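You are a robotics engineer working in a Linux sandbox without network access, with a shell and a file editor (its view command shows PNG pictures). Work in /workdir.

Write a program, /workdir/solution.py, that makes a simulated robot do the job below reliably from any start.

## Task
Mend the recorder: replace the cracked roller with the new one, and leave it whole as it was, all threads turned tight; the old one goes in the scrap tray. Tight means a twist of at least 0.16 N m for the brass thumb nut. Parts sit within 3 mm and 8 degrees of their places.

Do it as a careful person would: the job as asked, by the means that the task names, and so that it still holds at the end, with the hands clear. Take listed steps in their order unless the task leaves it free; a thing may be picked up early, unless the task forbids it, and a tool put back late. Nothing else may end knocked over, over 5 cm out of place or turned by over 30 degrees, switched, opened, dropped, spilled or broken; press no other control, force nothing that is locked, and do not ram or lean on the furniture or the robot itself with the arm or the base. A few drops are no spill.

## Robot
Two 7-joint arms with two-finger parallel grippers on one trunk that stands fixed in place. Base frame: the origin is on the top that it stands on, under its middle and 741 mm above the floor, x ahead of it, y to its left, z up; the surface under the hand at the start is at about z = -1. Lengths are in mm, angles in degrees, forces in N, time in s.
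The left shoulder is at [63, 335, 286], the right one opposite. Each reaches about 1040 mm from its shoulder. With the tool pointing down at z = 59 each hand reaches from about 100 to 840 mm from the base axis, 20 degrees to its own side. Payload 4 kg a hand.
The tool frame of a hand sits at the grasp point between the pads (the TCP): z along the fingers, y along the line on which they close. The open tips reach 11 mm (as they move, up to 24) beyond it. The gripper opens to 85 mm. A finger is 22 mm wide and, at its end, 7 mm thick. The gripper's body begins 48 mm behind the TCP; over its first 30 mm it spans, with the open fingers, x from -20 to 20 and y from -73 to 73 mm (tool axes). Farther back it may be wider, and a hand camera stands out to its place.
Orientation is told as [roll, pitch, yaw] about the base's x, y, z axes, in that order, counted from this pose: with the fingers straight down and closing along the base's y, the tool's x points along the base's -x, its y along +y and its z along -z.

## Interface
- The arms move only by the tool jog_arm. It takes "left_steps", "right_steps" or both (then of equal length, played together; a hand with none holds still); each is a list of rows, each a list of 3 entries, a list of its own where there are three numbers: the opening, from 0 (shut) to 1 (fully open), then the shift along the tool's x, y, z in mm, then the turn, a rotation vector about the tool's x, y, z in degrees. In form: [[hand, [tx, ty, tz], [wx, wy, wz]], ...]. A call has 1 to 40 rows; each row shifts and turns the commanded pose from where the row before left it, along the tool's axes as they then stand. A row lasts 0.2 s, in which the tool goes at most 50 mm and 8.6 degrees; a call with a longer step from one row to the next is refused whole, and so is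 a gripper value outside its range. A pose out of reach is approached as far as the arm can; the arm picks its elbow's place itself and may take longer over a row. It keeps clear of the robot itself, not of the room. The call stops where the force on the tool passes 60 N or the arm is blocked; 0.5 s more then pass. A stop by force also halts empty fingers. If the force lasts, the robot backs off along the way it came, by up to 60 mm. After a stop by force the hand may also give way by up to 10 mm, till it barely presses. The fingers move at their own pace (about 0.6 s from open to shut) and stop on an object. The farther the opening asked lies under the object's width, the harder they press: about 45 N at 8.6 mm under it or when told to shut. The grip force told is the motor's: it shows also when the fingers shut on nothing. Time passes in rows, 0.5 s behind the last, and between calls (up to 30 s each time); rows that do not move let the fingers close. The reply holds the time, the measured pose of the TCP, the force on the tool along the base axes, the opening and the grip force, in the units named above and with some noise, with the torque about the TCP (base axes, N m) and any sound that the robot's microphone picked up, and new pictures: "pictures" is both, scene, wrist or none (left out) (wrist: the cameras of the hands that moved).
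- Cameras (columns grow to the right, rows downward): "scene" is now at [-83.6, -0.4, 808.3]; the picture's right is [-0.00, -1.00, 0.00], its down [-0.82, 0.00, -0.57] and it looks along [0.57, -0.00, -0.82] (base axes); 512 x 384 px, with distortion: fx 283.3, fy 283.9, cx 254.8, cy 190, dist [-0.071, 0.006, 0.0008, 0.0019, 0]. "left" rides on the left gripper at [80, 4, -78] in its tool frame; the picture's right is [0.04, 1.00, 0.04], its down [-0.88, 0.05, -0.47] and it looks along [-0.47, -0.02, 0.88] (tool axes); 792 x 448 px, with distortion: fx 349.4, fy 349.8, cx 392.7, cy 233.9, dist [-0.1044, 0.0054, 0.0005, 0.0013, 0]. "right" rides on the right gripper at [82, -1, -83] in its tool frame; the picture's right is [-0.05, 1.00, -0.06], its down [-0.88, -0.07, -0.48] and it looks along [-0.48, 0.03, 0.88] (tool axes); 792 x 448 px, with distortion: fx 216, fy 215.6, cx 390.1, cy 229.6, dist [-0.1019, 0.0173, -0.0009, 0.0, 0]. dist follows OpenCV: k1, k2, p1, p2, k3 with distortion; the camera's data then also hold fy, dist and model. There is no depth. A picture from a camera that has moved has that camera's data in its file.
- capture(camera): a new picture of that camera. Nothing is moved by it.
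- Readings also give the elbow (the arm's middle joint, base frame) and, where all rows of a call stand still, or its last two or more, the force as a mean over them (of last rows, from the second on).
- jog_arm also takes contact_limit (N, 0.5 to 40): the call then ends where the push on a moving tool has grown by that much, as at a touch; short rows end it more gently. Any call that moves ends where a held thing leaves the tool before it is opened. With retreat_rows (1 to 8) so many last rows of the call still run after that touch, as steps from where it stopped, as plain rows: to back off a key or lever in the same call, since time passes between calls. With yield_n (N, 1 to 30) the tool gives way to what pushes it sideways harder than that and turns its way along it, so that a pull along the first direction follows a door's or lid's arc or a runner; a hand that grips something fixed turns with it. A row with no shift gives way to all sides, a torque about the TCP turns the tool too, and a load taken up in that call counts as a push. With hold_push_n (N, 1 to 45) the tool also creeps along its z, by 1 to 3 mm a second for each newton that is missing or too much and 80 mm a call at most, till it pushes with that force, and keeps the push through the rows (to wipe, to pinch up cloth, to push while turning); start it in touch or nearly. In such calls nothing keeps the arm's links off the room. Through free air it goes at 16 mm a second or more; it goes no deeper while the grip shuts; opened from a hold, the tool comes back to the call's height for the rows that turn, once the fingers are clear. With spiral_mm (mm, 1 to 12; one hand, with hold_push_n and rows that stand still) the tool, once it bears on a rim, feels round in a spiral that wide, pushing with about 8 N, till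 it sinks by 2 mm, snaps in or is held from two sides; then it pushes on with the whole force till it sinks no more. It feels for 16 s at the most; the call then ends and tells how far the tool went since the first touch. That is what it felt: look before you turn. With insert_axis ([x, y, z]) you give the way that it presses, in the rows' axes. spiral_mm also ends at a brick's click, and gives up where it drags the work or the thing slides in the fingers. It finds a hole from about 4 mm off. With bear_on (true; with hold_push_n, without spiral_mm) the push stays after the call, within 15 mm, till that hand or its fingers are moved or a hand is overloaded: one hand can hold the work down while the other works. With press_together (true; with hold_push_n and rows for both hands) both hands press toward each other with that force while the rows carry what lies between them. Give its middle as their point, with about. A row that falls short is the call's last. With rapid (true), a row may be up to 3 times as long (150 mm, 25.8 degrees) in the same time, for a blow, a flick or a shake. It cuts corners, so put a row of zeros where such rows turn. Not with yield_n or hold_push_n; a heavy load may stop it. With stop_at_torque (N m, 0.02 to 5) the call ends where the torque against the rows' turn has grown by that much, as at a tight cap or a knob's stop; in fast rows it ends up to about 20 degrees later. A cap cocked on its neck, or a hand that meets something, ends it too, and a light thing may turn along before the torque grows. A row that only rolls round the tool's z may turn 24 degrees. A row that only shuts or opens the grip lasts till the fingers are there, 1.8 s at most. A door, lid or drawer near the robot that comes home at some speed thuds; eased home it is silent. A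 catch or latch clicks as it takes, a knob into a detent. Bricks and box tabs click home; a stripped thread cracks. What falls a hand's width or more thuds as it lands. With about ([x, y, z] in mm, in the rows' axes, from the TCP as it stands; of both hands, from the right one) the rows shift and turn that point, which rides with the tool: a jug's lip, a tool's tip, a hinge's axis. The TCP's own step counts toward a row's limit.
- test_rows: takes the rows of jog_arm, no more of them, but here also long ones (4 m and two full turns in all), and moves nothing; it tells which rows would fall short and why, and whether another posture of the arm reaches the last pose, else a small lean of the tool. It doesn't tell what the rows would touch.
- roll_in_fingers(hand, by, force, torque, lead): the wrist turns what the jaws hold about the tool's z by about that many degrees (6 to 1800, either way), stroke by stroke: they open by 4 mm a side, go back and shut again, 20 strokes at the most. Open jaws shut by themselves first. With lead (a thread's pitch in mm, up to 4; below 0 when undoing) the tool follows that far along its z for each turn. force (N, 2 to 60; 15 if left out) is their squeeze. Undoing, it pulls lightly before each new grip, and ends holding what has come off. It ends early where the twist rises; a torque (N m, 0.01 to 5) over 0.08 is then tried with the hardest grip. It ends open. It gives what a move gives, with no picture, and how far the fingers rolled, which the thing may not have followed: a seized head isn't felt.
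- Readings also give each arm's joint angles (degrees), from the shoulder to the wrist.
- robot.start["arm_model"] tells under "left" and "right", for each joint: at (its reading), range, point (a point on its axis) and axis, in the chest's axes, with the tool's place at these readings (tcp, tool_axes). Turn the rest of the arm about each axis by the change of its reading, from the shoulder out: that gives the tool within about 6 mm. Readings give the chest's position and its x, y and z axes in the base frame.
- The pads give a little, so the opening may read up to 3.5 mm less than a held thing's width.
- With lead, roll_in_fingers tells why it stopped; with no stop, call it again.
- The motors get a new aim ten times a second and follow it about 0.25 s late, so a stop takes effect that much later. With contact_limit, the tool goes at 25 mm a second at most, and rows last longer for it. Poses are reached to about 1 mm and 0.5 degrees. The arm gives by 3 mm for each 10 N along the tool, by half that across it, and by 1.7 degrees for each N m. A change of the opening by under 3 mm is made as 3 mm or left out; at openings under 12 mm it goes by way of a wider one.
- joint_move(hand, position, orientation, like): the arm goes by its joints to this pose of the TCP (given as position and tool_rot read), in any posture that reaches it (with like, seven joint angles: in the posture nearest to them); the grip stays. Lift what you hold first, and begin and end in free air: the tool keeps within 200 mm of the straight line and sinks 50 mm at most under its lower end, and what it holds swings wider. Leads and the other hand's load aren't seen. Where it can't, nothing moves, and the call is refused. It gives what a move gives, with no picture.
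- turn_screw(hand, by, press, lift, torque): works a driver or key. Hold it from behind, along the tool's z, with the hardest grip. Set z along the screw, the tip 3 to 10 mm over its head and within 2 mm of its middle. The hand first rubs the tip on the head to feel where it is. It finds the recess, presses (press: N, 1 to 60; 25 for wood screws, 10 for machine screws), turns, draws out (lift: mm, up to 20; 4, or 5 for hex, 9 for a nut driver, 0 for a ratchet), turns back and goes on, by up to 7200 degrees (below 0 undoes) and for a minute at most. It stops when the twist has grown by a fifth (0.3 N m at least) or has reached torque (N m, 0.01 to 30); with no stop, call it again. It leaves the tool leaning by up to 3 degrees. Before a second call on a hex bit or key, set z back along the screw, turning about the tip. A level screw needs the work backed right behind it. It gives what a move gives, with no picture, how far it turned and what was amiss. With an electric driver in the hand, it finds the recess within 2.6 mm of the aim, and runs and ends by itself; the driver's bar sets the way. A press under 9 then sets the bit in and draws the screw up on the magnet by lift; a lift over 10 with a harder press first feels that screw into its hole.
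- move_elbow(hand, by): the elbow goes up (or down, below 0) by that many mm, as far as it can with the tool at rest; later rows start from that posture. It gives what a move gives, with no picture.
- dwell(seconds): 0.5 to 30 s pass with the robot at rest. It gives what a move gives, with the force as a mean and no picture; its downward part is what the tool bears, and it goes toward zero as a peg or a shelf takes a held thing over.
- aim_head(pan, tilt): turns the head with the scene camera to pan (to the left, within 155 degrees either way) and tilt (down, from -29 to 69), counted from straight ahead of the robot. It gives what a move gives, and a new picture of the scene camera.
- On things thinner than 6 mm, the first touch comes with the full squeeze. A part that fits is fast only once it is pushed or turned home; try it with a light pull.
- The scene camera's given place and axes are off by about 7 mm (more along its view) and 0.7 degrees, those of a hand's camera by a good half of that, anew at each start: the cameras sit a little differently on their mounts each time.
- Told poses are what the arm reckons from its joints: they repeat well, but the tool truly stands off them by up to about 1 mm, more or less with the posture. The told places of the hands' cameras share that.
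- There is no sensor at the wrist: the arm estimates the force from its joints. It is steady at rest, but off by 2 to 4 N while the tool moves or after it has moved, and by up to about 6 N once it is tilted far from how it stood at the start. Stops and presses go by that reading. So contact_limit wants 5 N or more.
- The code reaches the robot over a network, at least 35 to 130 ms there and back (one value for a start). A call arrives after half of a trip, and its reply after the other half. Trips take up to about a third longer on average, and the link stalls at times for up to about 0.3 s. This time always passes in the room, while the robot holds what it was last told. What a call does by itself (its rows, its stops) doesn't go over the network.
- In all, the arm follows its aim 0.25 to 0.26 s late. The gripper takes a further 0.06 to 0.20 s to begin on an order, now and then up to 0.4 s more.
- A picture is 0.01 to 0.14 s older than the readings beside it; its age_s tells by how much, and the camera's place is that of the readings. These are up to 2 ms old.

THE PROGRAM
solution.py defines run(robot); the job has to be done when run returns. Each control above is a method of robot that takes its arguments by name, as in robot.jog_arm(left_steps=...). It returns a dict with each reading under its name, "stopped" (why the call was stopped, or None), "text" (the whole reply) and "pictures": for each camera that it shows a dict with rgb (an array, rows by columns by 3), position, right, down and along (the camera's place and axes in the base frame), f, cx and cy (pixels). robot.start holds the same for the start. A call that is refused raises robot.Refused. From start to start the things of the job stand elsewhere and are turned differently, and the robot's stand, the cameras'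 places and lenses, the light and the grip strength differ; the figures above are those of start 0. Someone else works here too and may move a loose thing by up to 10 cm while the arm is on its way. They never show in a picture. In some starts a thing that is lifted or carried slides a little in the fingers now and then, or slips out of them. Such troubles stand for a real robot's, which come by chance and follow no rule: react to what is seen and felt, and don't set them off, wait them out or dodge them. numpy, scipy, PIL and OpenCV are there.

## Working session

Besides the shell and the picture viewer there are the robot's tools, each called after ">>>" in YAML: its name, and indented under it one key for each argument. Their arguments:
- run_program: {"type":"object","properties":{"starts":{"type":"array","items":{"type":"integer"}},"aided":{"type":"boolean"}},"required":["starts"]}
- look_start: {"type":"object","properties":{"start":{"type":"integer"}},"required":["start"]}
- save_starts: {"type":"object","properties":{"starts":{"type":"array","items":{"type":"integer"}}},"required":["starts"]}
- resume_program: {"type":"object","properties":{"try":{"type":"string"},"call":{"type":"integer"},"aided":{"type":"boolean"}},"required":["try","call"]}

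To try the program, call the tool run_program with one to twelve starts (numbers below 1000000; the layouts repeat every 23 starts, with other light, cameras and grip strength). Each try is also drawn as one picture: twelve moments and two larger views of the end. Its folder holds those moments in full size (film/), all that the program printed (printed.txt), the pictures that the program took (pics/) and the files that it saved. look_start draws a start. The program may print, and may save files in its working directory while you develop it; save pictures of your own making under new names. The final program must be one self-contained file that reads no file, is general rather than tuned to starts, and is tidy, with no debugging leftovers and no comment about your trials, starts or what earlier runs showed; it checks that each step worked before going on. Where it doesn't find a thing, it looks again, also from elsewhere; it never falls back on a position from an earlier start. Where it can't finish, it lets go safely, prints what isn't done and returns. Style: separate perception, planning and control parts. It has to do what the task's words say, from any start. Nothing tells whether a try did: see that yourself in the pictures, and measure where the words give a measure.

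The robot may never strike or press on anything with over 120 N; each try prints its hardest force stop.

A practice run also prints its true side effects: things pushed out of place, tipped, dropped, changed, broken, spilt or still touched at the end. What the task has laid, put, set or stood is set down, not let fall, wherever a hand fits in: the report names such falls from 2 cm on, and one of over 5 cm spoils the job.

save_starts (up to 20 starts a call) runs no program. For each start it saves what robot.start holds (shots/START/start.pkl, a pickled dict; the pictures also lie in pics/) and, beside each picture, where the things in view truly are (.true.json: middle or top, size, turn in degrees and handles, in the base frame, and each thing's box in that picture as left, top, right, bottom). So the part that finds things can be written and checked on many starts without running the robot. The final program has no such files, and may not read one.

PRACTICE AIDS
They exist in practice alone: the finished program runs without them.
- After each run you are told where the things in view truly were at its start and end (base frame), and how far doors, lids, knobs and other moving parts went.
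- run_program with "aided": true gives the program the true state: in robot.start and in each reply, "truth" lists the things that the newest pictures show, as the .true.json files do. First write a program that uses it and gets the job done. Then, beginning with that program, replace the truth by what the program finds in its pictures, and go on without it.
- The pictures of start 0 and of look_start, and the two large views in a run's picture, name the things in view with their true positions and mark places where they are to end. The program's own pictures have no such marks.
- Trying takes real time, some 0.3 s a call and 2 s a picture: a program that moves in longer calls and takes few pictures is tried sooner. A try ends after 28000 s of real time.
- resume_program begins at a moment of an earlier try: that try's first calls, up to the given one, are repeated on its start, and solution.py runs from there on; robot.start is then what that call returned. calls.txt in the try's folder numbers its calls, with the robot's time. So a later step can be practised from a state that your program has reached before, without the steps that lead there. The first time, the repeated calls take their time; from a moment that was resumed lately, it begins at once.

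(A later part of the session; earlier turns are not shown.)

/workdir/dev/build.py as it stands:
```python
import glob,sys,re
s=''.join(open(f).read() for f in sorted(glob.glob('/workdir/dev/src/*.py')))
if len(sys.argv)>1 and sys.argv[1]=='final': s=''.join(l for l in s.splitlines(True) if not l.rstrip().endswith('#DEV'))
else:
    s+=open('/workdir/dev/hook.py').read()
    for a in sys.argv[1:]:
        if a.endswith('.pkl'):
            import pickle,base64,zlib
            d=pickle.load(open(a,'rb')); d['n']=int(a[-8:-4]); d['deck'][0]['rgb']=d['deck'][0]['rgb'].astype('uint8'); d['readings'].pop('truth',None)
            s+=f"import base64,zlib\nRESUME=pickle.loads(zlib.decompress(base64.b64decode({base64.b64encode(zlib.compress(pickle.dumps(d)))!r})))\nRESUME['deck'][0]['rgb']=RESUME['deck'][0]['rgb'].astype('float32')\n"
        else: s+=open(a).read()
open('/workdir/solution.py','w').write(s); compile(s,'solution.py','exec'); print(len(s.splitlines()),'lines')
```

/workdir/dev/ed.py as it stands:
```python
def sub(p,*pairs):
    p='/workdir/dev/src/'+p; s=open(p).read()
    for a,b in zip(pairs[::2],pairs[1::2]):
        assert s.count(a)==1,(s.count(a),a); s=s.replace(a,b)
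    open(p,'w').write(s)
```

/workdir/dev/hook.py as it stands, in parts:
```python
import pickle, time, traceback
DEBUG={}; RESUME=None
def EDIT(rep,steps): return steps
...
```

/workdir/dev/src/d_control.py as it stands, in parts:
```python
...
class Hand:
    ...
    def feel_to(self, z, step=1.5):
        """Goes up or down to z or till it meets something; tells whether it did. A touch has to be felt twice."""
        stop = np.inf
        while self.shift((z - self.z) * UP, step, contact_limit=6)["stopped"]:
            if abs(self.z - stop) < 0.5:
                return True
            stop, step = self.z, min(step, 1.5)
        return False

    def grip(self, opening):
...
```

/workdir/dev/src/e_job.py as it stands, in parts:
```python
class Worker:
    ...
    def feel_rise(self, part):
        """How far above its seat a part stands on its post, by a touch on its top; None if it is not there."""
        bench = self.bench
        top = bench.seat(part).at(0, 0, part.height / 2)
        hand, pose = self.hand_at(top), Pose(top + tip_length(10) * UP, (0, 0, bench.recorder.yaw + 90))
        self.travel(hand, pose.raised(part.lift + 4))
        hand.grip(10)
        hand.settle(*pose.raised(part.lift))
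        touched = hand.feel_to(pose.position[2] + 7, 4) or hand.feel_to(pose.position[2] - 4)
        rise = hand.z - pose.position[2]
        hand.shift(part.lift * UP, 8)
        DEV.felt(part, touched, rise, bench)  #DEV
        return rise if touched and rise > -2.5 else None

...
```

```bash
cd /workdir && cat dev/src/b_perception.py
```

```text
# ======================================================================================================================
# Perception
# ======================================================================================================================

class View:
    """A picture with the place and the lens of its camera."""

    def __init__(self, picture, tool=np.eye(3), bias=0.0):
        self.rgb = np.asarray(picture["rgb"], np.float32)
        self.tool = tool
        self.told_position = np.array(picture["position"], float) - bias
        self.told_axes = Rotation.from_matrix([picture["right"], picture["down"], picture["along"]]).as_matrix()
        self.focal = np.array([picture["f"], picture.get("fy", picture["f"])], float)
        self.centre = np.array([picture["cx"], picture["cy"]], float)
        self.dist = np.array(picture.get("dist", np.zeros(5)), float)
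        self.mount(np.zeros(6))

    def mount(self, error):
        """Corrects the camera's told pose by a shift and a turn in the tool's axes."""
        self.position = self.told_position + self.tool @ error[:3]
        self.axes = self.told_axes @ Rotation.from_rotvec(self.tool @ error[3:], degrees=True).as_matrix().T
        return self

    def project(self, points):
        """The pixels of base points; those outside the lens's field land far off the picture."""
        seen = (np.asarray(points, float) - self.position) @ self.axes.T
        depth = np.maximum(seen[..., 2], 1.0)
        x, y = seen[..., 0] / depth, seen[..., 1] / depth
        k1, k2, p1, p2, k3 = self.dist
        r = x * x + y * y
        gain = 1 + r * (k1 + r * (k2 + r * k3))
        bent = np.stack([x * gain + 2 * p1 * x * y + p2 * (r + 2 * x * x),
                         y * gain + p1 * (r + 2 * y * y) + 2 * p2 * x * y], -1)
        in_field = (r < 9) & (1 + r * (3 * k1 + r * (5 * k2 + r * 7 * k3)) > 0.1)
        return np.where(in_field[..., None], bent * self.focal + self.centre, -1000.0)

    def sees(self, points):
        pixels = self.project(points)
        return np.all((pixels >= 1) & (pixels <= np.array(self.rgb.shape[1::-1]) - 2), -1)

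    def sample(self, points, image=None):
        """The picture's values at a two-dimensional array of base points."""
        pixels = self.project(points).astype(np.float32)
        return cv2.remap(self.rgb if image is None else image, pixels, None, cv2.INTER_LINEAR,
                         borderMode=cv2.BORDER_REPLICATE)


def tones(rgb):
    """Brightness, redness and yellowness as logarithms, so that the light's strength and cast only add to them."""
    r, g, b = np.moveaxis(np.log(np.asarray(rgb, np.float32) + 8.0), -1, 0)
    return np.stack([(r + 2 * g + b) / 4, 2 * (r - g), 2 * (g - b)], -1)


def tints(seen):
    """The redness and yellowness of tones as shares of their brightness, which a dark channel does not blow up."""
    red, blue = np.exp(seen[..., 1:2] / 2), np.exp(-seen[..., 2:] / 2)
    return 6 * np.concatenate([red - 1, 1 - blue], -1) / (red + 1 + blue)


def deviation(seen, usual):
    """How far seen tones lie from a somewhat weaker or stronger copy of the usual ones."""
    gain = np.clip(seen @ usual / (usual @ usual + 1e-6), 0.55, 1.7)
    return np.linalg.norm(seen - gain[..., None] * usual, axis=-1)


def resembles(seen, colour):
    """Whether seen tones can be this colour, under another light and with another saturation."""
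    usual = tones(colour)
    return (abs(seen[..., 0] - usual[0]) < 1.0) & (deviation(tints(seen), tints(usual)) < 0.7)


def matches(view, area, sketch, half, yaws, scale, least):
    """The frames within an area (a Grid) at which a sketch of this half size fits the picture, best first."""
    reach = scale * np.hypot(*half)
    patch = Grid(area.frame, reach, reach, area.step)
    points = Grid(area.frame, *((area.half + patch.half) * area.step), area.step).points()
    plan = tones(view.sample(points))
    plan[~view.sees(points)] = np.median(plan, (0, 1))
    layers = []
    for yaw in yaws:
        u, v, _ = np.moveaxis(Frame(area.frame.origin, yaw, scale).to_local(patch.points()), -1, 0)
        inside = ((abs(u) < half[0]) & (abs(v) < half[1])).astype(np.float32)
        model = cv2.GaussianBlur(tones(sketch(u, v)), (0, 0), 0.8)
        model = (model - model[inside > 0].mean(0)) * inside[..., None]
        sums = [cv2.matchTemplate(layer, inside, cv2.TM_CCORR) for layer in cv2.split(plan)]
        spread = cv2.matchTemplate((plan ** 2).sum(-1), inside, cv2.TM_CCORR) - sum(s * s for s in sums) / inside.sum()
        energy = (model ** 2).sum()
        layers.append(cv2.matchTemplate(plan, model, cv2.TM_CCORR) / np.sqrt(np.maximum(spread, 0.3 * energy) * energy))
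    scores, turns = np.max(layers, 0), np.argmax(layers, 0)
    for _ in range(12):
        _, score, _, pixel = cv2.minMaxLoc(scores)
        if score < least:
            return
        DEBUG['score'] = score  #DEV
        yield Frame(area.point(pixel), yaws[turns[pixel[::-1]]], scale)
        cv2.circle(scores, pixel, int(min(half) / area.step), -1, -1)


def canvas(u, colour):
    return np.full(u.shape + (3,), colour, np.float32)


def sketch_recorder(u, v):
    sketch = canvas(u, (100, 100, 105))
    sketch[(abs(u) < 132) & (abs(v) < 100)] = (190, 185, 180)
    for middle, colour in ((70, (160, 160, 160)), (-70, (160, 140, 130))):
        reel = np.hypot(u - middle, v + 43)
        sketch[reel < 50], sketch[reel < 20], sketch[reel < 7] = colour, 200, 70
    for left, right, colour in ((-128, -84, (215, 190, 135)), (78, 90, (160, 55, 45)), (115, 127, 60)):
        sketch[(u > left) & (u < right) & (abs(v - 69) < 15)] = colour
    sketch[(abs(u) < 66) & (abs(v - 55) < 27)] = 50
    sketch[(abs(u) < 35) & (abs(v - 55) < 12)] = 80
    return sketch


def stripes(u, v, blur):
    """How much of each point the cover's four stripes take up, when seen with this blur."""
    def band(x, half):
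        return (np.tanh((x + half) / blur) - np.tanh((x - half) / blur)) / 2
    return band(u, STRIPE_END) * sum(band(v - k * STRIPE_PITCH, 1.1) for k in (-1.5, -0.5, 0.5, 1.5))


def sketch_cover(u, v):
    return canvas(u, 55) + 100 * stripes(u, v, 0.8)[..., None]


def find_recorder(view, area):
    """The recorder's rough frame within an area at about its deck's height, or None."""
    for body in matches(view, area, sketch_recorder, (150, 115), range(0, 360, 4), USUAL_SCALE, 0.5):
        return Frame(body.at(0, -BODY_V, 30), body.yaw, body.scale)


def find_stripes(view, guess, radius, turn):
    """The corners of the cover's striped field, within a radius and a turn of a guess of its frame, or None."""
    yaws = guess.yaw + np.arange(-turn, turn + 1, 3)
    area = Grid(Frame(guess.origin), radius, radius, 1)
    rough = next(matches(view, area, sketch_cover, (41, 19), yaws, guess.scale, 0.45), None)
    if rough is None:
        return None
    field = Grid(rough, STRIPE_END + 4, 17, 0.5)
    light = view.sample(field.points()).min(-1).ravel()
    u, v = field.u.ravel(), field.v.ravel()

    def warp(p):
        return np.eye(2) + p[2:6].reshape(2, 2) / 30

    def misfit(p):
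        pattern = stripes(*warp(p) @ [u - p[0], v - p[1]], p[6])
        terms = np.column_stack([pattern, pattern * u, pattern * u * u, pattern * v, np.ones_like(u), u, v])
        return terms @ np.linalg.lstsq(terms, light, rcond=None)[0] - light

    fit = least_squares(misfit, [0, 0, 0, 0, 0, 0, 1.5], max_nfev=40)
    DEBUG['var'] = fit.fun.var() / light.var()  #DEV
    if fit.fun.var() > 0.25 * light.var() or not view.sees(field.points()).all():
        return None
    corners = np.linalg.solve(warp(fit.x), STRIPE_CORNERS[:, :2].T).T + fit.x[:2]
    return rough.to_base(np.c_[corners, np.zeros(4)])


def find_cover(views, guess, radius, turn):
    """The frame of the cover's top, within a radius and a turn of a guess, or None."""
    found = [find_stripes(view, guess, radius, turn) for view in views]
    if any(corners is None for corners in found):
        return None

    def frame(p):
        return Frame(p[:3], p[3], guess.scale, p[4])

    def offsets(p):
        return np.ravel([view.project(frame(p).to_base(STRIPE_CORNERS)) - view.project(corners)
                         for view, corners in zip(views, found)])

    fit = least_squares(offsets, np.r_[found[0].mean(0), guess.yaw, 0])
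    return frame(fit.x) if abs(fit.fun).max() < 4 else None


def calibrate(views, guess, doubt):
    """A hand camera's mounting error, the cover's frame and the number of views that agree on them.

    doubt tells by how much the guess of the frame may be off in x, y, z, yaw and scale."""
    prior = best = np.r_[np.zeros(6), guess.origin, guess.yaw, guess.scale]
    spread = np.r_[4, 4, 6, 0.5, 0.5, 0.5, doubt]

    def offsets(p):
        corners = Frame(p[6:9], *p[9:]).to_base(STRIPE_CORNERS)
        return np.reshape([view.mount(p[:6]).project(corners) - pixels for view, pixels in sightings], (-1, 8))

    for radius in (20, 5):
        found = [find_stripes(view.mount(best[:6]), Frame(best[6:9], *best[9:]), radius, 3) for view in views]
        sightings = [(view, view.project(corners)) for view, corners in zip(views, found) if corners is not None]
        best = least_squares(lambda p: np.r_[offsets(p).ravel(), 0.3 * (p - prior) / spread], best,
                             loss="soft_l1" if radius > 5 else "cauchy", f_scale=0.6).x
    DEBUG['off'] = abs(offsets(best)).max(1)  #DEV
    return best[:6], Frame(best[6:9], *best[9:]), int(np.sum(abs(offsets(best)).max(1) < 2))


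def follow_recorder(view, guess, first_view, first_frame):
    """The recorder's frame, from where the meter and the keys now are against an earlier view of them, or None."""
    def find(mark):
        def sketch(u, v):
            return first_view.sample(first_frame.to_base(np.dstack([u, v, 0 * u]) + mark))
        area = Grid(Frame(guess.to_base(mark), guess.yaw), 18, 18, 0.25)
        return next(matches(view, area, sketch, (20, 20), [guess.yaw], guess.scale, 0.75), None)

    meter, keys = map(find, DECK_MARKS)
    if meter and keys and abs(level_distance(meter.origin, keys.origin) - level_distance(*guess.to_base(DECK_MARKS))) < 2:
        middle = Frame((meter.origin + keys.origin) / 2, bearing(keys.origin - meter.origin), guess.scale)
        return Frame(middle.to_base(-DECK_MARKS.mean(0)), middle.yaw, middle.scale)


class Patch:
    """The piece of a picture around a round part, explained as body, hub, bore, shading, shadow and ground."""

    def __init__(self, view, part, place, slack=0.0):
        sight = view.position - place.origin
        self.part, self.screen = part, Frame.along(place.origin, sight, place.scale)
        self.range = np.linalg.norm(sight) / place.scale
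        pixel = self.range / view.focal[0]
        size = np.hypot(part.radius, part.height / 2) + 1.5 + 2 * pixel + 2 * slack
        grid = Grid(self.screen, size, size, max(0.7 * pixel, 0.6))
        near = np.hypot(grid.u, grid.v) < size
        seen = tones(view.sample(grid.points()))
        if slack:
            seen = cv2.GaussianBlur(seen, (0, 0), 0.8 * slack / grid.step)
            near[::2], near[:, ::2] = False, False
        self.tones, self.spots = seen[near], np.column_stack([grid.u[near], grid.v[near]])
        self.extents = CIRCLE[:, :2] @ self.spots.T
        self.sectors = np.maximum(1 - abs(wrap(bearing(self.spots.T)[:, None] - np.arange(0, 360, 20))) / 20, 0)
        self.blur = np.hypot(0.1 + 1.2 * pixel, slack)
        self.whole = view.sees(grid.points()[near]).all()

    def outside(self, place, radius, *levels):
        """How far each spot lies outside the part's circles of this radius and what is between them."""
        rims = self.screen.to_local(place.to_base(np.vstack([radius * CIRCLE + level * UP for level in levels])))
        outline = (CIRCLE[:, :2] @ (rims[:, :2] / (1 - rims[:, 2:] / self.range)).T).max(1, keepdims=True)
        return (self.extents - outline).max(0)[:, None]

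    def facing(self, place):
        return place.axes[2] @ self.screen.axes[2]

    def explain(self, place):
        """The tones of the regions with the part at this place, and what that leaves unexplained."""
        front = np.copysign(self.part.height / 2, self.facing(place))
        margins = [self.outside(place, radius, front) for radius in (BORE_RADIUS, HUB_RADIUS, self.part.radius)]
        margins.append(self.outside(place, self.part.radius, front, -0.8 * front))  # the far edge is chamfered
        bore, hub, face, body = (1 - np.tanh(np.array(margins) / self.blur)) / 2
        side, shadow = body - face, (1 - body) * np.exp(-np.maximum(margins[3], 0) / 3)
        terms = np.hstack([body - hub, hub - bore, bore, (1 - body) * self.sectors,
                           shadow, side, side * self.spots, face * self.spots])
        contrast = self.tones - self.tones.mean(0)
        stiffness = np.full((3, terms.shape[1]), 0.1)
        stiffness[1:, -6:] = 1e9  # shadow and shading change the brightness alone
        fitted = np.transpose([np.linalg.solve(terms.T @ terms + np.diag(row), terms.T @ channel)
                               for row, channel in zip(stiffness, contrast.T)])
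        return fitted[:-6] + self.tones.mean(0), (terms @ fitted - contrast).ravel() / np.linalg.norm(contrast)

    def shows_bore(self, place):
        _, hub, bore, *_ = self.explain(place)[0]
        return bore[0] < hub[0] - 0.25

    def shows_part(self, place):
        (body, hub, _, *ground), rest = self.explain(place)
        usual, facing = tones(self.part.hub_colour) - tones(self.part.colour), abs(self.facing(place))
        outline = np.mean(np.linalg.norm(ground - body, axis=1) > 0.15)
        hub_fits = (hub - body)[0] > 0.6 * usual[0] - 0.4 and deviation(hub - body, usual) < 0.9 + np.linalg.norm(usual)
        DEBUG.setdefault('part', []).append(np.r_[(body - tones(self.part.colour))[0], deviation(tints(body), tints(tones(self.part.colour))), (hub - body)[0], deviation(hub - body, usual), rest @ rest, outline, _[0] - hub[0], self.facing(place)])  #DEV
        if not (self.whole and resembles(body, self.part.colour) and (hub_fits or facing < 0.3)):
            return False
        if facing < 0.6:  # seen from the side, it has little but its outline to show
            return rest @ rest < 0.18 and outline > 0.9
        return rest @ rest < 0.3 and outline > 0.65 and (self.part is CAP or self.shows_bore(place))


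def fit_part(patches, place, freedom=5, steps=20):
    """Improves a guess of a round part's frame in so many of x, y, z and its two tilts. Gives the misfit too."""
    def moved(change):
        change = np.r_[change, np.zeros(5 - freedom)]
        return Frame.along(place.origin + change[:3], np.r_[change[3:], 10] @ place.axes, place.scale)

    def misfit(change):
        return np.concatenate([patch.explain(moved(change))[1] for patch in patches])

    fit = least_squares(misfit, np.zeros(freedom), bounds=(-8, 8), x_scale=3, xtol=1e-3, max_nfev=steps)
    return 2 * fit.cost / len(patches), moved(fit.x)


def measure_part(views, part, guess):
    """The frame of a round part that lies, any way up, within a few mm of a guess, or None."""
    def refine(place, freedom):
        return fit_part([Patch(view, part, place) for view in views], place, freedom)

    coarse = [Patch(view, part, guess, slack=1.2) for view in views]
    _, guess = fit_part(coarse, guess, 3, 10)
    starts = [Frame.along(guess.origin, axis, guess.scale) for axis in (*CIRCLE[:16:4], *(CIRCLE[::8] + UP))]
    upright_misfit, upright = refine(guess, 3)
    misfit, place = refine(min((fit_part(coarse, start, steps=6) for start in starts), key=lambda fit: fit[0])[1], 5)
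    if abs(place.axes[2, 2]) > 0.93 or misfit > 0.9 * upright_misfit:
        place = upright
    patches = [Patch(view, part, place) for view in views]
    DEBUG['part'] = []; DEBUG['place'] = place; [patch.shows_part(place) for patch in patches]; DEBUG['parts'] = np.array(DEBUG['part'])  #DEV
    if not all(patch.shows_part(place) for patch in patches):
        return None
    sense = place.axes[2, 2]
    if part is CAP:  # it alone has a top and an underside
        patch = max(patches, key=lambda each: abs(each.facing(place)))
        sense = patch.facing(place) * (-1 if patch.shows_bore(place) else 1)
    return Frame.along(place.origin, np.copysign(1, sense) * place.axes[2], place.scale)


def likeness(view, part, grid):
    """How much every other point of a grid stands out in the size and the colours of a part, and has its bore."""
    def ring(image, radius, every=2):
        offsets = np.round(radius * CIRCLE[::4, :2] / grid.step).astype(int)
        return np.array([np.roll(image, offset, (0, 1))[::every, ::every] for offset in offsets])

    plan = tones(view.sample(grid.points()))
    alike = ring(resembles(plan, part.colour) | resembles(plan, part.hub_colour), 0.65 * part.radius)
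    contrasts = np.linalg.norm(ring(plan, 0.65 * part.radius)[:, None] - ring(plan, 1.6 * part.radius), axis=-1)
    outstanding = np.tanh(2 * np.sort(contrasts, axis=1)[:, 1])
    bore = ring(plan[..., 0], (BORE_RADIUS + HUB_RADIUS) / 2, 1).min(0) - plan[..., 0]
    bored = np.tanh(3 * np.maximum(cv2.dilate(bore, None)[::2, ::2], 0))
    return np.mean(outstanding * alike, axis=0) * (1 + bored) * view.sees(grid.points()[::2, ::2])


def find_parts(views, part, levels, possible):
    """The frames of what may be a round part, the likeliest first.

    levels are Grids at the heights that its top may have; possible tells where its middle can be."""
    middles = np.array([grid.points()[::2, ::2] for grid in levels]) - part.height / 2 * UP
    scores = np.min([[likeness(view, part, grid) for grid in levels] for view in views], axis=0) * possible(middles)
    DEBUG['tried'] = []  #DEV
    for _ in range(8):
        peak = np.unravel_index(scores.argmax(), scores.shape)
        if scores[peak] < 0.2:
            break
        place = measure_part(views, part, Frame(middles[peak], scale=levels[0].frame.scale))
        DEBUG['tried'].append((scores[peak], middles[peak], DEBUG['place'], DEBUG['parts'], bool(place)))  #DEV
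        if place and possible(place.origin):
            yield place
        scores[np.linalg.norm((middles - middles[peak]) * [1, 1, 0.3], axis=-1) < part.radius] = 0


def find_oblong(views, around, radius, half, colour):
    """The frame of a plain oblong thing within a radius of a frame's origin and at its height, or None."""
    def outlined(view, grid):
        plan, size = tones(view.sample(grid.points())), np.round(np.array(half[::-1]) / grid.step).astype(int)
        slopes, pairs = np.linalg.norm(np.gradient(plan, axis=(0, 1)), axis=-1), []
        for axis in (0, 1):
            edges = np.tanh(5 * uniform_filter1d(np.maximum(slopes[axis] - 2 * slopes[1 - axis], 0), 3, axis))
            lines = uniform_filter1d(edges, 2 * size[1 - axis] - 5, 1 - axis)
            pairs.append(np.max([np.minimum(np.roll(lines, gap, axis), np.roll(lines, -gap, axis))
                                 for gap in size[axis] + np.arange(-2, 3)], axis=0))
        seen = minimum_filter(view.sees(grid.points()), 2 * size + 3, mode="constant")
        return np.min(pairs, axis=0) * resembles(uniform_filter(plan, (*size, 1)), colour) * seen

    best, found = 0.55, None
    for yaw in range(0, 180, 4):
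        grid = Grid(Frame(around.origin, yaw, around.scale), *np.add(half, radius), 2)
        _, score, _, pixel = cv2.minMaxLoc(np.min([outlined(view, grid) for view in views], axis=0))
        if score > best:
            best, found = score, grid.frame.moved_to(grid.point(pixel))
    DEBUG['score'] = best  #DEV
    return found


def find_mat(view, grid, sure):
    """Which points of a grid look like most of those that are sure to lie on the mat."""
    plan = tones(cv2.medianBlur(view.sample(grid.points()), 3))
    off = plan - np.median(plan[sure], axis=0)
    return (abs(off[..., 0]) < 0.7) & (np.linalg.norm(off[..., 1:], axis=-1) < 0.3) & view.sees(grid.points())
```

```bash
cd /workdir && cat dev/src/c_planning.py; cat dev/notes.sh dev/env.py dev/ed.py dev/mont.py
```

```text
# ======================================================================================================================
# Planning
# ======================================================================================================================

class Pose(NamedTuple):
    position: np.ndarray
    attitude: tuple

    @classmethod
    def bringing(cls, offset, point, attitude):
        """The pose that brings what lies at this offset in the tool's frame to a point."""
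        return cls(point - tool_axes(attitude) @ offset, attitude)

    def raised(self, by):
        return Pose(self.position + by * UP, self.attitude)


class Load(NamedTuple):
    """A part in the fingers."""
    part: Part
    width: float
    offset: np.ndarray  # of its middle, in the tool's frame
    lean: float  # of its axis against the fingers, about the line on which they close


def lean_in_hand(part, place, attitude):
    """A part's lean against the fingers, counted the way round that is easiest to set right."""
    axis, period = place.axes[2], 360 if part in (CAP, COVER) else 180
    least = -np.mean(PITCH_RANGE) - period / 2
    return (bearing([axis[2], axis @ heading(attitude[2])]) - attitude[1] - least) % period + least


def release_pitch(part, lean):
    """The hand's pitch for setting a held part upright; a small one settles on its face from a slight tilt."""
    slight = 0 if part is COVER else np.clip(lean, -22, 22)
    return float(np.clip(slight - lean, *PITCH_RANGE))


def tip_length(opening):
    """How far the fingertips reach beyond the TCP."""
    return np.interp(opening, [0, 14, 22, 32, 45, 60, 85], [24.0, 24.4, 24.1, 23.3, 21.9, 18.9, 11.1])


def hand_outline(opening):
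    """Points on the fingers, the gripper's body, the wrist and the camera, in the tool's frame."""
    inner = opening / 2
    sections = [(FINGER_HALF, inner + thickness, back) for thickness, back in ((0, 0), (7, 0), (14, 8), (16, 32))]
    sections += [(20, inner + 32, 50), (20, 72, 80), (38, 45, 110), (55, 55, 220)]
    corners = np.linspace(sections[:-1], sections[1:], 4).reshape(-1, 1, 3)
    flanks = (corners * list(product(np.linspace(-1, 1, 7), (-1, 1), [-1]))).reshape(-1, 3)
    return np.vstack([flanks, list(product((60, 85, 110), (-25, 0, 25), [-88]))]) + tip_length(opening) * UP


class Arm:
    """What one arm can reach, and where it has to go to see something."""

    def __init__(self, model, chest, camera):
        shoulder, elbow, wrist = np.array(model["point"], float)[1::2]
        self.shoulder = shoulder + chest
        self.sign = np.sign(shoulder[1])
        self.upper_arm, self.forearm = np.linalg.norm(elbow - shoulder), np.linalg.norm(wrist - elbow)
        self.hand_length = np.linalg.norm(model["tcp"] - wrist)
        self.camera = camera

    def to_wrist(self, position, attitude):
        return position - self.hand_length * tool_axes(attitude)[:, 2] - self.shoulder

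    def spare_reach(self, position, attitude=(0, 0, 0)):
        return self.upper_arm + self.forearm - 15 - np.linalg.norm(self.to_wrist(position, attitude))

    def wrist_angles(self, pose):
        """The angles of the last two joints, with the elbow up."""
        line = self.to_wrist(*pose)
        length = np.linalg.norm(line)
        cos = np.clip((self.forearm ** 2 + length ** 2 - self.upper_arm ** 2) / (2 * self.forearm * length), -1, 1)
        x, y, z = Frame.along(np.zeros(3), line, 1).at(np.sqrt(1 - cos ** 2), 0, cos) @ tool_axes(pose.attitude)
        return bearing([z, np.hypot(x, y)]), bearing([x, y])

    def reaches(self, pose):
        bend, roll = self.wrist_angles(pose)
        return (self.spare_reach(*pose) > 0 and np.linalg.norm(self.to_wrist(*pose)) > 0.75 * self.forearm
                and 12 < bend < 110 and abs(roll) < 155 and abs(self.twist(pose.position, pose.attitude[2])) < 140)

    def easy_yaw(self, position):
        """The yaw at which the last joint stands in the middle of its range."""
        return bearing(position - self.shoulder) + 180

    def twist(self, position, yaw):
        return wrap(yaw - self.easy_yaw(position))

    def posture(self, position, yaw, elbow_out=False):
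        """Rough joint angles for a pose, with the elbow up or swung outward."""
        turn, twist = -self.sign * bearing(position - self.shoulder), -self.sign * self.twist(position, yaw)
        if elbow_out:
            return [float(turn - 55), 50, -75, 95, 20, 60, float(twist)]
        return [float(turn), 30, 0, 75, 0, 75, float(twist)]

    def eye(self, pose):
        return pose.position + tool_axes(pose.attitude) @ self.camera

    def viewpoint(self, target, yaw, height, ahead=0.25, aside=0.0):
        """The pose in which the camera, from this height, sees the target at these slopes ahead of and beside it."""
        eye = target + height * (UP - ahead * heading(yaw) - aside * heading(yaw + 90))
        return Pose.bringing(self.camera, eye, (0, 0, yaw))

    def overview(self, target, distance):
        """A pose in which the camera is aimed at the target, as steeply as the arm's reach allows, or None."""
        yaw = self.easy_yaw(target)
        poses = [Pose.bringing(self.camera, Frame(target, yaw, tilt=slant).at(0, 0, distance), (0, 25 + slant, yaw))
                 for slant in range(-5, 50, 5)]
        return next((pose for pose in poses if self.reaches(pose)), None)


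class Solid(NamedTuple):
    """An upright block with rounded corners; its frame lies in the middle of its top."""
    frame: Frame
    half: tuple
    rounding: float

    def gaps(self, points):
        local = self.frame.to_local(points)
        level = np.linalg.norm(np.maximum(abs(local[..., :2]) - self.half, 0), axis=-1) - self.rounding
        return np.maximum(level, local[..., 2])


class Bench:
    """What is known about where things are."""

    RECORDER = [((0, BODY_V, DECK_W), (138, 105), 3),  # case
                ((70, -98, -23), (0, 0), 60), ((-70, -98, -23), (0, 0), 60),  # reels
                ((102, 15, -29), (25, 15), 1),  # keys
                ((-25, -8, -24), (12, 5), 2), ((16, -14, -22), (0, 0), 2),  # heads and capstan
                *(((*part.seat[:2], part.post), (0, 0), BORE_RADIUS) for part in (*NUTS, CAP))]
    TRAY = [*(((side * TRAY_HALF[0], 0, TRAY_HEIGHT), (0, TRAY_HALF[1]), 3) for side in (-1, 1)),
            *(((0, side * TRAY_HALF[1], TRAY_HEIGHT), (TRAY_HALF[0], 0), 3) for side in (-1, 1))]
    BLOCK = [((0, 0, BLOCK_HEIGHT), BLOCK_HALF, 1), ((0, 0, PIN_HEIGHT), (0, 0), 2)]

    def __init__(self, recorder):
        self.recorder = recorder
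        self.fitted = dict.fromkeys([*NUTS, COVER, CAP, SPACER, OLD_ROLLER], 0.0)  # how far each is above its seat
        self.loose = {}
        self.tray = self.block = None
        self.mat = Grid(Frame(recorder.at(0, -30, MAT_W), recorder.yaw), 360, 125, 4)
        self.bare = np.zeros(self.mat.u.shape, bool)

    scale = property(lambda self: self.recorder.scale)
    mat_z = property(lambda self: self.level(MAT_W))
    safe_z = property(lambda self: self.level(62))

    def level(self, w):
        return self.recorder.at(0, 0, w)[2]

    def seat(self, part, rise=0.0):
        return self.recorder.moved_to(self.recorder.to_base(part.seat) + rise * UP)

    def place(self, part):
        return self.seat(part, self.fitted[part]) if part in self.fitted else self.loose[part]

    def forget(self, part):
        self.fitted.pop(part, None)
        self.loose.pop(part, None)

    def note_fitted(self, part, rise):
        self.forget(part)
        self.fitted[part] = rise

    def note_loose(self, part, place):
        self.forget(part)
        self.loose[part] = place

    def standing_z(self, part):
        return self.mat_z + self.scale * part.height / 2

    def stands_on_mat(self, part):
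        place = self.place(part)
        by_block = self.block and Solid(self.block, BLOCK_HALF, part.radius).gaps(place.origin - 50 * UP) < 2
        return abs(place.tilt) < 15 and abs(place.origin[2] - self.standing_z(part)) < 3.5 and not by_block

    def solids(self, but=None):
        things = [(self.recorder, self.RECORDER)]
        things += [(frame.moved_to(at_height(frame.origin, self.mat_z)), shapes)
                   for frame, shapes in ((self.tray, self.TRAY), (self.block, self.BLOCK)) if frame]
        solids = [Solid(frame.moved_to(frame.to_base(top)), *shape) for frame, shapes in things for top, *shape in shapes]
        for part in {*self.fitted, *self.loose} - {but}:
            place = self.place(part)
            top = Frame(place.origin + part.half_height(place.tilt) * UP, place.yaw, self.scale)
            solids.append(Solid(top, (part.stretch, 0), part.radius))
        return solids

    def gaps(self, points, but=None):
        return np.min([solid.gaps(points) for solid in self.solids(but)], 0)

    def rooms(self, poses, opening, but=None):
        """For each pose, the least gap between the hand and the things around it."""
        outline = hand_outline(opening)
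        return self.gaps(np.array([pose.position + outline @ tool_axes(pose.attitude).T for pose in poses]), but).min(1)

    def in_sight(self, eye, points, but=None):
        return np.all(self.gaps(points + np.multiply.outer(np.arange(0.04, 0.6, 0.04), eye - points), but) > 0, 0)

    def may_lie_at(self, part, points):
        """Whether a round part can have its middle at these points: near something that bears it, but not inside."""
        bulky = [solid for solid in self.solids(part) if solid.rounding > BORE_RADIUS or min(solid.half) > 0]
        gaps = np.min([solid.gaps(points) for solid in bulky], 0)
        borne = (gaps < part.radius + 8) | (points[..., 2] < self.mat_z + part.radius + 12)
        return (gaps > 0) & borne & (self.recorder.to_local(points)[..., 1] > -160)  # beyond that stands the leaflet

    def can_work(self, arm, point):
        return arm.spare_reach(at_height(point, self.safe_z)) > 0

    def can_travel(self, arm, pose):
        return arm.reaches(pose.raised(max(self.safe_z - pose.position[2], 0)))

    def opening(self, part):
        return 2 * part.radius * self.scale + (18 if part is COVER else 10)


def grasp_offset(part, tilt=0.0, pitch=0.0, aside=0.0):
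    """Where in the tool's frame a part is held, so that the fingers' lowest corner stays clear of its ground."""
    cos, sin, _ = heading(pitch)
    bite = (min(3.5, part.half_height(tilt) - 2.2) - aside * sin - FINGER_HALF * abs(sin)) / cos
    return np.array([aside, 0, tip_length(2 * part.radius) - bite])


def seat_attitude(bench, part):
    """The hand's attitude at a part's seat; at the spindle the fingers pass between the capstan and a stud."""
    return 0, 0, bench.recorder.yaw + (0 if part is COVER else 120)


def seat_grasp(bench, part):
    return Pose.bringing(grasp_offset(part), bench.place(part).origin, seat_attitude(bench, part))


def plan_grasp(bench, arm, part, place):
    """The grasp on a loose part that best joins room for the hand with a good hold, or None."""
    if part is COVER:
        attitudes = [(0, float(np.clip(place.tilt, *PITCH_RANGE)), place.yaw)]
    else:
        attitudes = [(0, pitch, yaw) for pitch in (0, 12, -12, -25) for yaw in place.yaw + np.arange(0, 360, 12)
                     if abs(place.axes[2] @ heading(yaw + 90)) < 0.3]
    poses, flaws = [], []
    for attitude, aside, lift in product(attitudes, (0, 5, -5), (0, 2, 4)):
        offset, lean = grasp_offset(part, place.tilt, attitude[1], aside) + lift * UP, lean_in_hand(part, place, attitude)
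        pose = Pose.bringing(offset, place.origin, attitude)
        overlap = tip_length(2 * part.radius) + part.height / 2 * abs(place.axes[2, 2]) - offset[2]
        if overlap > 1.5 and bench.can_travel(arm, pose):
            poses.append(pose)
            flaws.append(0.8 * offset[2] + 0.7 * abs(aside) + 0.15 * abs(attitude[1])
                         + abs(arm.twist(place.origin, attitude[2])) / 200
                         + 5 * abs(place.axes[2] @ heading(attitude[2] + 90))
                         + 0.5 * max(abs(lean + release_pitch(part, lean)) - 45, 0))
    if poses:
        rooms = bench.rooms(poses, bench.opening(part), part)
        best = np.argmax(np.where(rooms > 0.5, np.minimum(rooms, 5) - flaws, -np.inf))
        if rooms[best] > 0.5:
            return poses[best]
    return None


def plan_close_views(bench, arm, part, place):
    """Two poses from which to measure a loose part, a steep one and one with the fingers over it, or None."""
    grasp = plan_grasp(bench, arm, part, place)
    rim = place.origin + part.radius * CIRCLE[::4] + part.half_height(place.tilt) * UP
    options = []
    for height, turn in product((145, 180, 215, 250), range(-180, 180, 20)):
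        yaw = turn + (grasp.attitude[2] if grasp else arm.easy_yaw(place.origin))
        poses = [arm.viewpoint(rim.mean(0), yaw, height, ahead) for ahead in (0.1, 0.57)]
        if all(bench.can_travel(arm, pose) for pose in poses) and bench.rooms(poses, bench.opening(part)).min() > 10:
            seen = np.mean([bench.in_sight(arm.eye(pose), rim, part) for pose in poses])
            options.append((20 * seen - height / 40 - abs(turn) / 90, poses))
    return max(options, key=lambda option: option[0])[1] if options else None


def plan_release(bench, arm, load, ground):
    """The pose in which the load stands on a point of the ground, with most room for the hand, or None."""
    part, pitch = load.part, release_pitch(load.part, load.lean)
    middle = ground + bench.scale * part.half_height(load.lean + pitch) * UP
    outward = sorted(range(-90 if pitch < 10 else 15, 106, 15), key=abs)  # a slanted hand leans out to its own side
    yaws = [bench.recorder.yaw] if part is COVER else arm.easy_yaw(ground) - arm.sign * np.array(outward)
    poses = [Pose.bringing(load.offset, middle, (0, pitch, yaw)) for yaw in yaws]
    rooms = np.minimum(bench.rooms(poses, bench.opening(part)), 12) * [bench.can_travel(arm, pose) for pose in poses]
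    return poses[rooms.argmax()] if rooms.max() > 6 else None


def plan_parking(bench, arm, load, next_arm):
    """A free point on the mat, within reach of the arm that is to take the load next, and the release; or None."""
    part = load.part
    size = 2 * np.array([part.radius + 12, part.radius + 12 + part.stretch / 3]) / bench.mat.step
    points = bench.mat.points()[cv2.erode(bench.bare.astype(np.uint8), np.ones(size.astype(int)), borderValue=0) > 0]
    ends = [points + share * part.stretch * heading(bench.recorder.yaw) for share in np.linspace(-1, 1, 5)]
    gaps = bench.gaps(np.array(ends)).min(0) - part.radius
    u, v, _ = bench.recorder.to_local(points).T
    if part is COVER:
        flaws = np.hypot(u - 215 * arm.sign, v - 20)
    else:  # small parts keep out of the cover's place
        flaws = np.hypot(u - 200 * arm.sign, v + 55) + 2 * np.maximum(v + 45, 0) + 10 * np.maximum(26 - gaps, 0)
    for index in np.argsort(flaws):
        if gaps[index] > 10 and bench.can_work(next_arm, points[index]):
            if pose := plan_release(bench, arm, load, points[index]):
                return points[index], pose
    return None


#!/bin/bash
sed -e 's/array(//g; s/np.float64(//g; s/)//g; s/  */ /g; s/\[ /[/g; s/ \]/]/g' "$@"
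import os,glob,pickle,sys,time
os.chdir('/workdir'); sys.path.insert(0,'/workdir/dev')
DEBUG={}
for _f in sorted(glob.glob('/workdir/dev/src/*.py')): exec(compile(open(_f).read(),_f,'exec'))
from mont import mont
exec(open('/workdir/dev/hook.py').read())
np.set_printoptions(precision=2,suppress=True,linewidth=200)
def load(f):
    d=pickle.load(open(f,'rb')); p=dict(d['pic'])
    if p['rgb'].ndim<3: p['rgb']=cv2.imdecode(p['rgb'],1)
    tool=d['R'] if 'R' in d else tool_axes(d['rot']) if d.get('rot') is not None else np.eye(3)
    v=View(p,tool,0 if d.get('bias') is None else d['bias']); v.truth=d['truth'] or []; v.file=f; v.d=d
    if d.get('mount') is not None: v.mount(d['mount'])
    return v
def true(v,name): return [t for t in v.truth if t['name']==name]
def crop(v,c,half=24,step=0.25,yaw=90):
    return np.ascontiguousarray(v.sample(Grid(Frame(c,yaw),half,half,step).points())[:,:,::-1].clip(0,255).astype(np.uint8))
TN={LEFT_NUT:'brass thumb nut',CAP:'roller cap',SPACER:'roller spacer',OLD_ROLLER:'cracked roller',NEW_ROLLER:'new roller'}
def show(v,part,*places,half=20,step=0.16):
    g=Grid(Frame.along(places[0].origin,v.position-places[0].origin,places[0].scale),half,half,step)
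    im=np.ascontiguousarray(v.sample(g.points())[:,:,::-1].clip(0,255).astype(np.uint8)); rng=np.linalg.norm(v.position-places[0].origin)/places[0].scale
    for pl,col in zip(places,((0,255,0),(255,0,255),(255,255,0))):
        fr=np.copysign(part.height/2,pl.axes[2]@g.frame.axes[2])
        for r,l in ((part.radius,fr),(part.radius,-fr),(BORE_RADIUS,fr)):
            q=g.frame.to_local(pl.to_base(r*CIRCLE+l*UP)); q=q[:,:2]/(1-q[:,2:]/rng)/step+g.half
            for p in q[::1 if l==fr and r>4 else 2]: cv2.circle(im,tuple(int(x) for x in p.round()),1 if step<.2 else 0,col,-1)
    return im
def sub(p,*pairs):
    p='/workdir/dev/src/'+p; s=open(p).read()
    for a,b in zip(pairs[::2],pairs[1::2]):
        assert s.count(a)==1,(s.count(a),a); s=s.replace(a,b)
    open(p,'w').write(s)
import sys,cv2,numpy as np,pickle
def load(f):
    if f.endswith('.pkl'):
        d=pickle.load(open(f,'rb')); d=d.get('pic',d); im=d['rgb']
        if im.ndim<3: im=cv2.imdecode(im,1)
        return im[:,:,::-1].copy()
    return cv2.imread(f)
def mont(ims,cols):
    h=max(i.shape[0] for i in ims); w=max(i.shape[1] for i in ims)
    ims=[cv2.copyMakeBorder(i,0,h-i.shape[0],0,w-i.shape[1],0) for i in ims]
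    while len(ims)%cols: ims.append(ims[0]*0)
    return np.vstack([np.hstack(ims[i:i+cols]) for i in range(0,len(ims),cols)])
if __name__=='__main__':
    out,cols,rot=sys.argv[1],int(sys.argv[2]),int(sys.argv[3])
    ims=[]
    for f in sys.argv[4:]:
        im=np.ascontiguousarray(np.rot90(load(f),rot)); cv2.putText(im,'/'.join(f.split('/')[-2:]),(5,15),0,.5,(0,255,255),1); ims.append(im)
    cv2.imwrite(out,mont(ims,cols))
```

```bash
cd /workdir && sed -i "s/^DEBUG={}; RESUME=None/DEBUG={'tried':[]}; RESUME=None/" dev/hook.py && python dev/build.py
```

```text
1627 lines
```

>>> run_program:
  starts: [13]
  aided: true

```text
start 13: the program ran to its end; ended at 1513 s after 872 calls; force stops 0; side effects: none; picture: runs/034_start13/film.png
truly, at the start (base frame, mm): new roller middle [627.0, -152.0, 14.0], turned -44.0 degrees; head cover middle [552.0, 78.0, 97.0], turned 94.0 degrees; brass thumb nut middle [556.0, 26.0, 123.0], turned 94.0 degrees; brass thumb nut middle [548.0, 130.0, 123.0], turned 94.0 degrees; reel scrap top [606.0, -256.0, 12.0], turned 158.0 degrees; scrap tray middle [606.0, -256.0, 19.0], turned 158.0 degrees; reel tape recorder middle [495.0, 73.0, 67.0], turned 94.0 degrees; tour t-shirt middle [345.0, -446.0, 32.0], its own corners (two of the hem, then the upper outer ends) [[315.0, -388.0, -1.0], [367.0, -434.0, -1.0], [344.0, -552.0, -1.0], [309.0, -474.0, -2.0]], the middle of its top edge [325.0, -463.0, 74.0], 17% lying open; recorder leaflet middle [200.0, -19.0, 121.0], turned 89.0 degrees; recorder project board middle [517.0, 59.0, 9.0], turned 95.0 degrees
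truly, at the end (base frame, mm): head cover middle [552.0, 77.0, 97.0], turned 94.0 degrees; brass thumb nut middle [556.0, 26.0, 123.0], turned 170.0 degrees; brass thumb nut middle [548.0, 130.0, 123.0], turned -14.0 degrees; cracked roller middle [609.0, -252.0, 18.0], turned 99.0 degrees; reel scrap top [606.0, -256.0, 12.0], turned 158.0 degrees; tour t-shirt middle [345.0, -446.0, 32.0], its own corners (two of the hem, then the upper outer ends) [[315.0, -388.0, -1.0], [367.0, -434.0, -1.0], [344.0, -552.0, -1.0], [309.0, -474.0, -2.0]], the middle of its top edge [325.0, -463.0, 74.0], 17% lying open; red patch plug middle [399.0, 474.0, 4.0], turned -147.0 degrees; red patch plug middle [410.0, 522.0, 4.0], turned -122.0 degrees; orange patch plug middle [327.0, 485.0, 4.0], turned 5.0 degrees; orange patch plug middle [292.0, 481.0, 4.0], turned -160.0 degrees; red patch lead middle [309.0, 547.0, 5.0]; orange patch lead middle [299.0, 591.0, 0.0]
The new roller is in, the recorder is whole again and the cracked roller is in the scrap tray.
```

```bash
cd /workdir && dev/notes.sh runs/034_start13/notes.txt | grep -v torques | cut -c1-170
```

```text
2 0 == 0 get_bearings
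30 52 recorder [552.16 78.65 116.3] 94.51 0.986 ([552., 78., 117.], 94.0 [1.45 -2.73 -5.19 -0.19 -0.54 -0.03] 9
52 81 right [551.82 77.94 116.3] 94.38 0.986 ([552., 78., 117.], 94.0 [-0.41 2.56 2.22 -0.27 0.43 0.38] 7
55 86 == 1 find_supplies
60 90 slabs None ([606.0, -256.0, 19.0], 158.0 [-245.32 -3.59]
65 96 slabs ([610.51, -253.05], 156.0 ([606.0, -256.0, 19.0], 158.0 [-246.52 -3.14]
70 102 search new roller None ('true', [-239., 57., -104.], 0 0
70 102 lead new roller ([-238., 59., -104.], 0 ('true', [1.93, 1.26, -0.62], 0 1
76 111 close new roller ([-239., 58., -105.], 0 ('true', [0.57, 0.47, -1.15], 0 1
76 111 == 2 unscrew left nut
90 132 picked left nut l w 21.8 [0.17 0. 20.39] 0 ([-0.05, 0.28, -0.59], 0
139 258 off after 9
145 267 set down left nut [198.93 -54.45] [0. 0. 261.] True [0.32 -0.36 -0.62]
149 276 == 3 unscrew right nut
157 287 picked right nut l w 21.8 [-0.13 -0. 20.59] 0 ([-0.72, 0.4 , -0.59], 0
207 414 off after 9
213 427 set down right nut [247.88 -54.76] [0. 0. 133.] True [0.12 -0.09 -0.84]
217 435 == 4 take_off cover
229 453 picked cover l w 44.5 [-0.31 -0. 18.11] 0 ([0.53, 0.16, -0.11], 0
236 467 set down cover [223.36 18.32] [0. 0. 94.] True [1.25 -0.47 -0.12]
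238 470 == 5 pull_off cap
270 521 ! pull_off>bear heard: pop
270 521 pull left [-0.93 0.36 -5.] 6.350747087899009
276 529 pulled cap l w 18.3 [-5.08 -0. 20.33] -42 ([1.93, 0.02, 0.2], 0
278 535 ! pull_off>set_elbow left hand out of reach, approached as far as the arm can: row 1
283 545 set down cap [211.05 -99.37] [0. 20. 156.] True [-0.61 -0.97 0.22]
287 553 == 6 take_off spacer
297 565 picked spacer l w 14.8 [0.39 -0. 22.71] 0 ([-0.5 , 1.13, -1.21], 0
304 579 set down spacer [255.95 -99.] [0. 0. 133.] True [-0.51 0.13 -0.21]
306 582 == 7 scrap cracked roller
323 610 picked cracked roller r w 21.8 [-0.61 -0. 21.28] 0 ([-0.13, 0.44, -0.38], 1
330 623 set down cracked roller [-339.07 31.02] [0. 0. 218.] True [0.28 0.27 -0.89]
338 632 in tray cracked roller ([-338., 33., -101.], 0 ('true', [1.3 , 1.06, -0.99], 0 1
338 632 == 8 fit new roller
350 656 close new roller ([-239., 58., -106.], 0 ('true', [0.6 , 0.5 , -1.79], 0 1
357 665 picked new roller r w 21.8 [0.55 -0. 21.3] 0 ([-1.04, 0.76, -1.3], 0
364 674 over the post new roller r w 21.8 [0.55 -0. 21.3] 0 ([-0.97, 1.21, -0.79], 0
368 684 put on new roller True [-0.1 -0.16 -0.32]
383 709 felt new roller True 0.2 ([-0.63, -1.31, 0.38], 0
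383 709 == 9 fit spacer
391 718 close spacer ([256., -99., -107.], 0 ('true', [-0.31, 1.19, -0.98], 0 1
399 727 picked spacer l w 14.8 [0.42 0. 22.62] 0 ([0.22, 0.36, -0.12], 0
407 737 over the post spacer l w 14.8 [0.42 0. 22.62] 0 ([-0.63, 0.45, -0.82], 0
409 742 put on spacer True [0.27 0.35 0.1]
416 755 follow ([0.08, 0.53, -0.], -0.07
424 767 felt spacer True 0.4 ([-0.48, -0.82, 0.21], 0
424 767 == 10 press_on cap
432 776 close cap ([210., -102., -106.], 0 ('true', [-0.27, 0.36, -1.06], 0 1
438 783 picked cap l w 18.3 [-0.07 0. 21.34] 0 ([0.28, 0.68, 0.17], 0
445 793 over the post cap l w 18.3 [-0.07 0. 21.34] 0 ([-0.56, -0.33, -0.93], 1
447 797 put on cap True [0.24 -0.3 0.61]
452 802 ! press_on>bear heard: snap
468 829 felt cap True 0.4 ([-0.37, -1.42, 0.44], 0
468 829 == 11 fit cover
476 839 close cover ([223., 19., -90.], -1 ('true', [0.09, 1.34, -0.84], 0
485 851 picked cover l w 44.5 [0.15 -0. 18.4] 0 ([1. , -0.07, -0.39], 0
493 863 over the post cover l w 44.5 [0.15 -0. 18.4] 0 ([0.97, 0.22, -0.1], 0
495 874 put on cover True [-0.13 -0.28 0.12]
509 899 felt cover True 0.3 ([-0.07, -1.28, 0.11], 0
509 899 == 12 screw_on left nut
517 908 close left nut ([198., -54., -103.], 0 ('true', [0.34, 0.38, -0.69], 0 1
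526 919 picked left nut l w 21.8 [-0.56 0. 20.] 0 ([0.18, 0.61, -0.9], 0
533 930 over the post left nut l w 21.8 [-0.56 0. 20.] 0 ([-0.38, 0.22, -0.6], 0
535 934 put on left nut True [-0.01 0.27 0.69]
560 993 picked left nut l w 21.4 [-0.36 0. 20.66] 0 ([-0.67, 1.04, -0.76], 0
627 1109 twist 0 3.5 0.339
640 1132 felt left nut False 0.2 ([-0.03, -1.14, 0.59], 0
640 1132 SETBACK Setback('it is not down in its seat' persist>screw_on>leave_seated
649 1145 search left nut None ('true', [51., -0., 7.], 0 1
649 1145 lead left nut ([156., -158., -61.], 53 ('true', [-149.11, -85.54, 41.22], 0 7
655 1158 close left nut None ('true', [231., -0., -103.], 0 0
664 1172 felt left nut True 0.3 ([-0.04, -1.02, 0.59], 0
670 1179 picked left nut l w 21.8 [-0.14 0. 20.3] 0 ([-0.6, 0.9, -0.3], 0
703 1212 twist 0 3.5 0.314
718 1239 felt left nut True 0.5 ([-0.27, -1.28, 0.59], 0
718 1239 == 13 screw_on right nut
726 1248 close right nut None ('true', [231., -1., -103.], 0 0
726 1248 SETBACK Setback('it is not where it was' persist>screw_on>start_thread>put_on>fetch>pick_up
736 1263 search right nut None ('true', [231., -0., -103.], 0 0
736 1263 lead right nut ([231., 0., -104.], 0 ('true', [0.64, 0.61, -1.1], 0 1
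742 1272 close right nut ([232., -0., -103.], 0 ('true', [0.33, 0.99, -0.58], 0 1
747 1277 close right nut ([231., 0., -103.], 0 ('true', [0.47, 0.58, -0.63], 0 1
753 1286 picked right nut l w 21.8 [0.48 -0. 20.8] 0 ([-0.44, 0.3 , -0.9], 0
761 1296 over the post right nut l w 21.8 [0.48 -0. 20.8] 0 ([-0.34, 0.59, -0.4], 0
763 1300 put on right nut True [0.43 -0.35 0.89]
789 1360 picked right nut l w 21.8 [-0.15 -0. 20.25] 0 ([-0.63, 0.3 , -0.75], 0
857 1482 twist 0 3.5 0.405
870 1507 felt right nut True 0.5 ([-0.04, -1.17, 0.59], 0
870 1507 == 14 free_hands
```

```bash
cd /workdir && sed -n 636,641p runs/034_start13/trace.txt | cut -c1-200; python - <<'E'
exec(open('dev/ed.py').read())
sub('d_control.py','''            stop, step = self.z, min(step, 1.5)
        return False
''','''            stop, step = self.z, min(step, 1.5)
        return abs(self.z - z) > 3
''')
sub('e_job.py','hand.feel_to(pose.position[2] - 4)\n        rise','hand.feel_to(pose.position[2] - 9)\n        rise')
E
python dev/build.py
```

```text
636 1126.3 screw_on>leave_seated>feel_rise>settle>move l [548.7, 130.3, 166.6] [-0.1, 0.1, -175.4] F [0.4, 1.6, 1.9] T 0.05 w 10.1 0.2 q [10, 38, -21, 81, 14, 63, -38] ez 617 
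637 1127.4 screw_on>leave_seated>feel_rise>settle>move l [547.7, 130.4, 166.6] [-0.1, 0.1, -175.4] F [1.5, 1.6, 1.3] T -0.05 w 10.1 0.0 q [10, 38, -21, 81, 14, 63, -38] ez 617 
638 1128.4 screw_on>leave_seated>feel_rise>feel_to l [547.6, 130.9, 159.2] [-0.1, 0.1, -175.4] F [1.4, 2.0, 1.1] T -0.04 w 10.1 0.1 q [10, 39, -20, 82, 14, 62, -38] ez 615 
639 1130.7 screw_on>leave_seated>feel_rise>feel_to l [547.8, 130.2, 152.8] [0.0, 0.1, -175.4] F [-1.0, 3.0, 5.6] T -0.14 w 10.1 0.1 q [10, 39, -20, 82, 15, 61, -38] ez 613 
640 1131.8 screw_on>leave_seated>feel_rise l [547.5, 130.5, 163.7] [-0.1, 0.1, -175.4] F [2.3, 0.6, -0.5] T -0.22 w 10.1 0.1 q [10, 38, -20, 82, 14, 62, -38] ez 617 
641 1133.4 free_hands>withdraw>rise_to l [547.1, 129.9, 303.4] [-0.1, 0.2, -175.4] F [1.0, 0.5, 1.1] T -0.07 w 10.1 0.1 q [11, 32, -21, 65, 11, 84, -35] ez 643 
1627 lines
```

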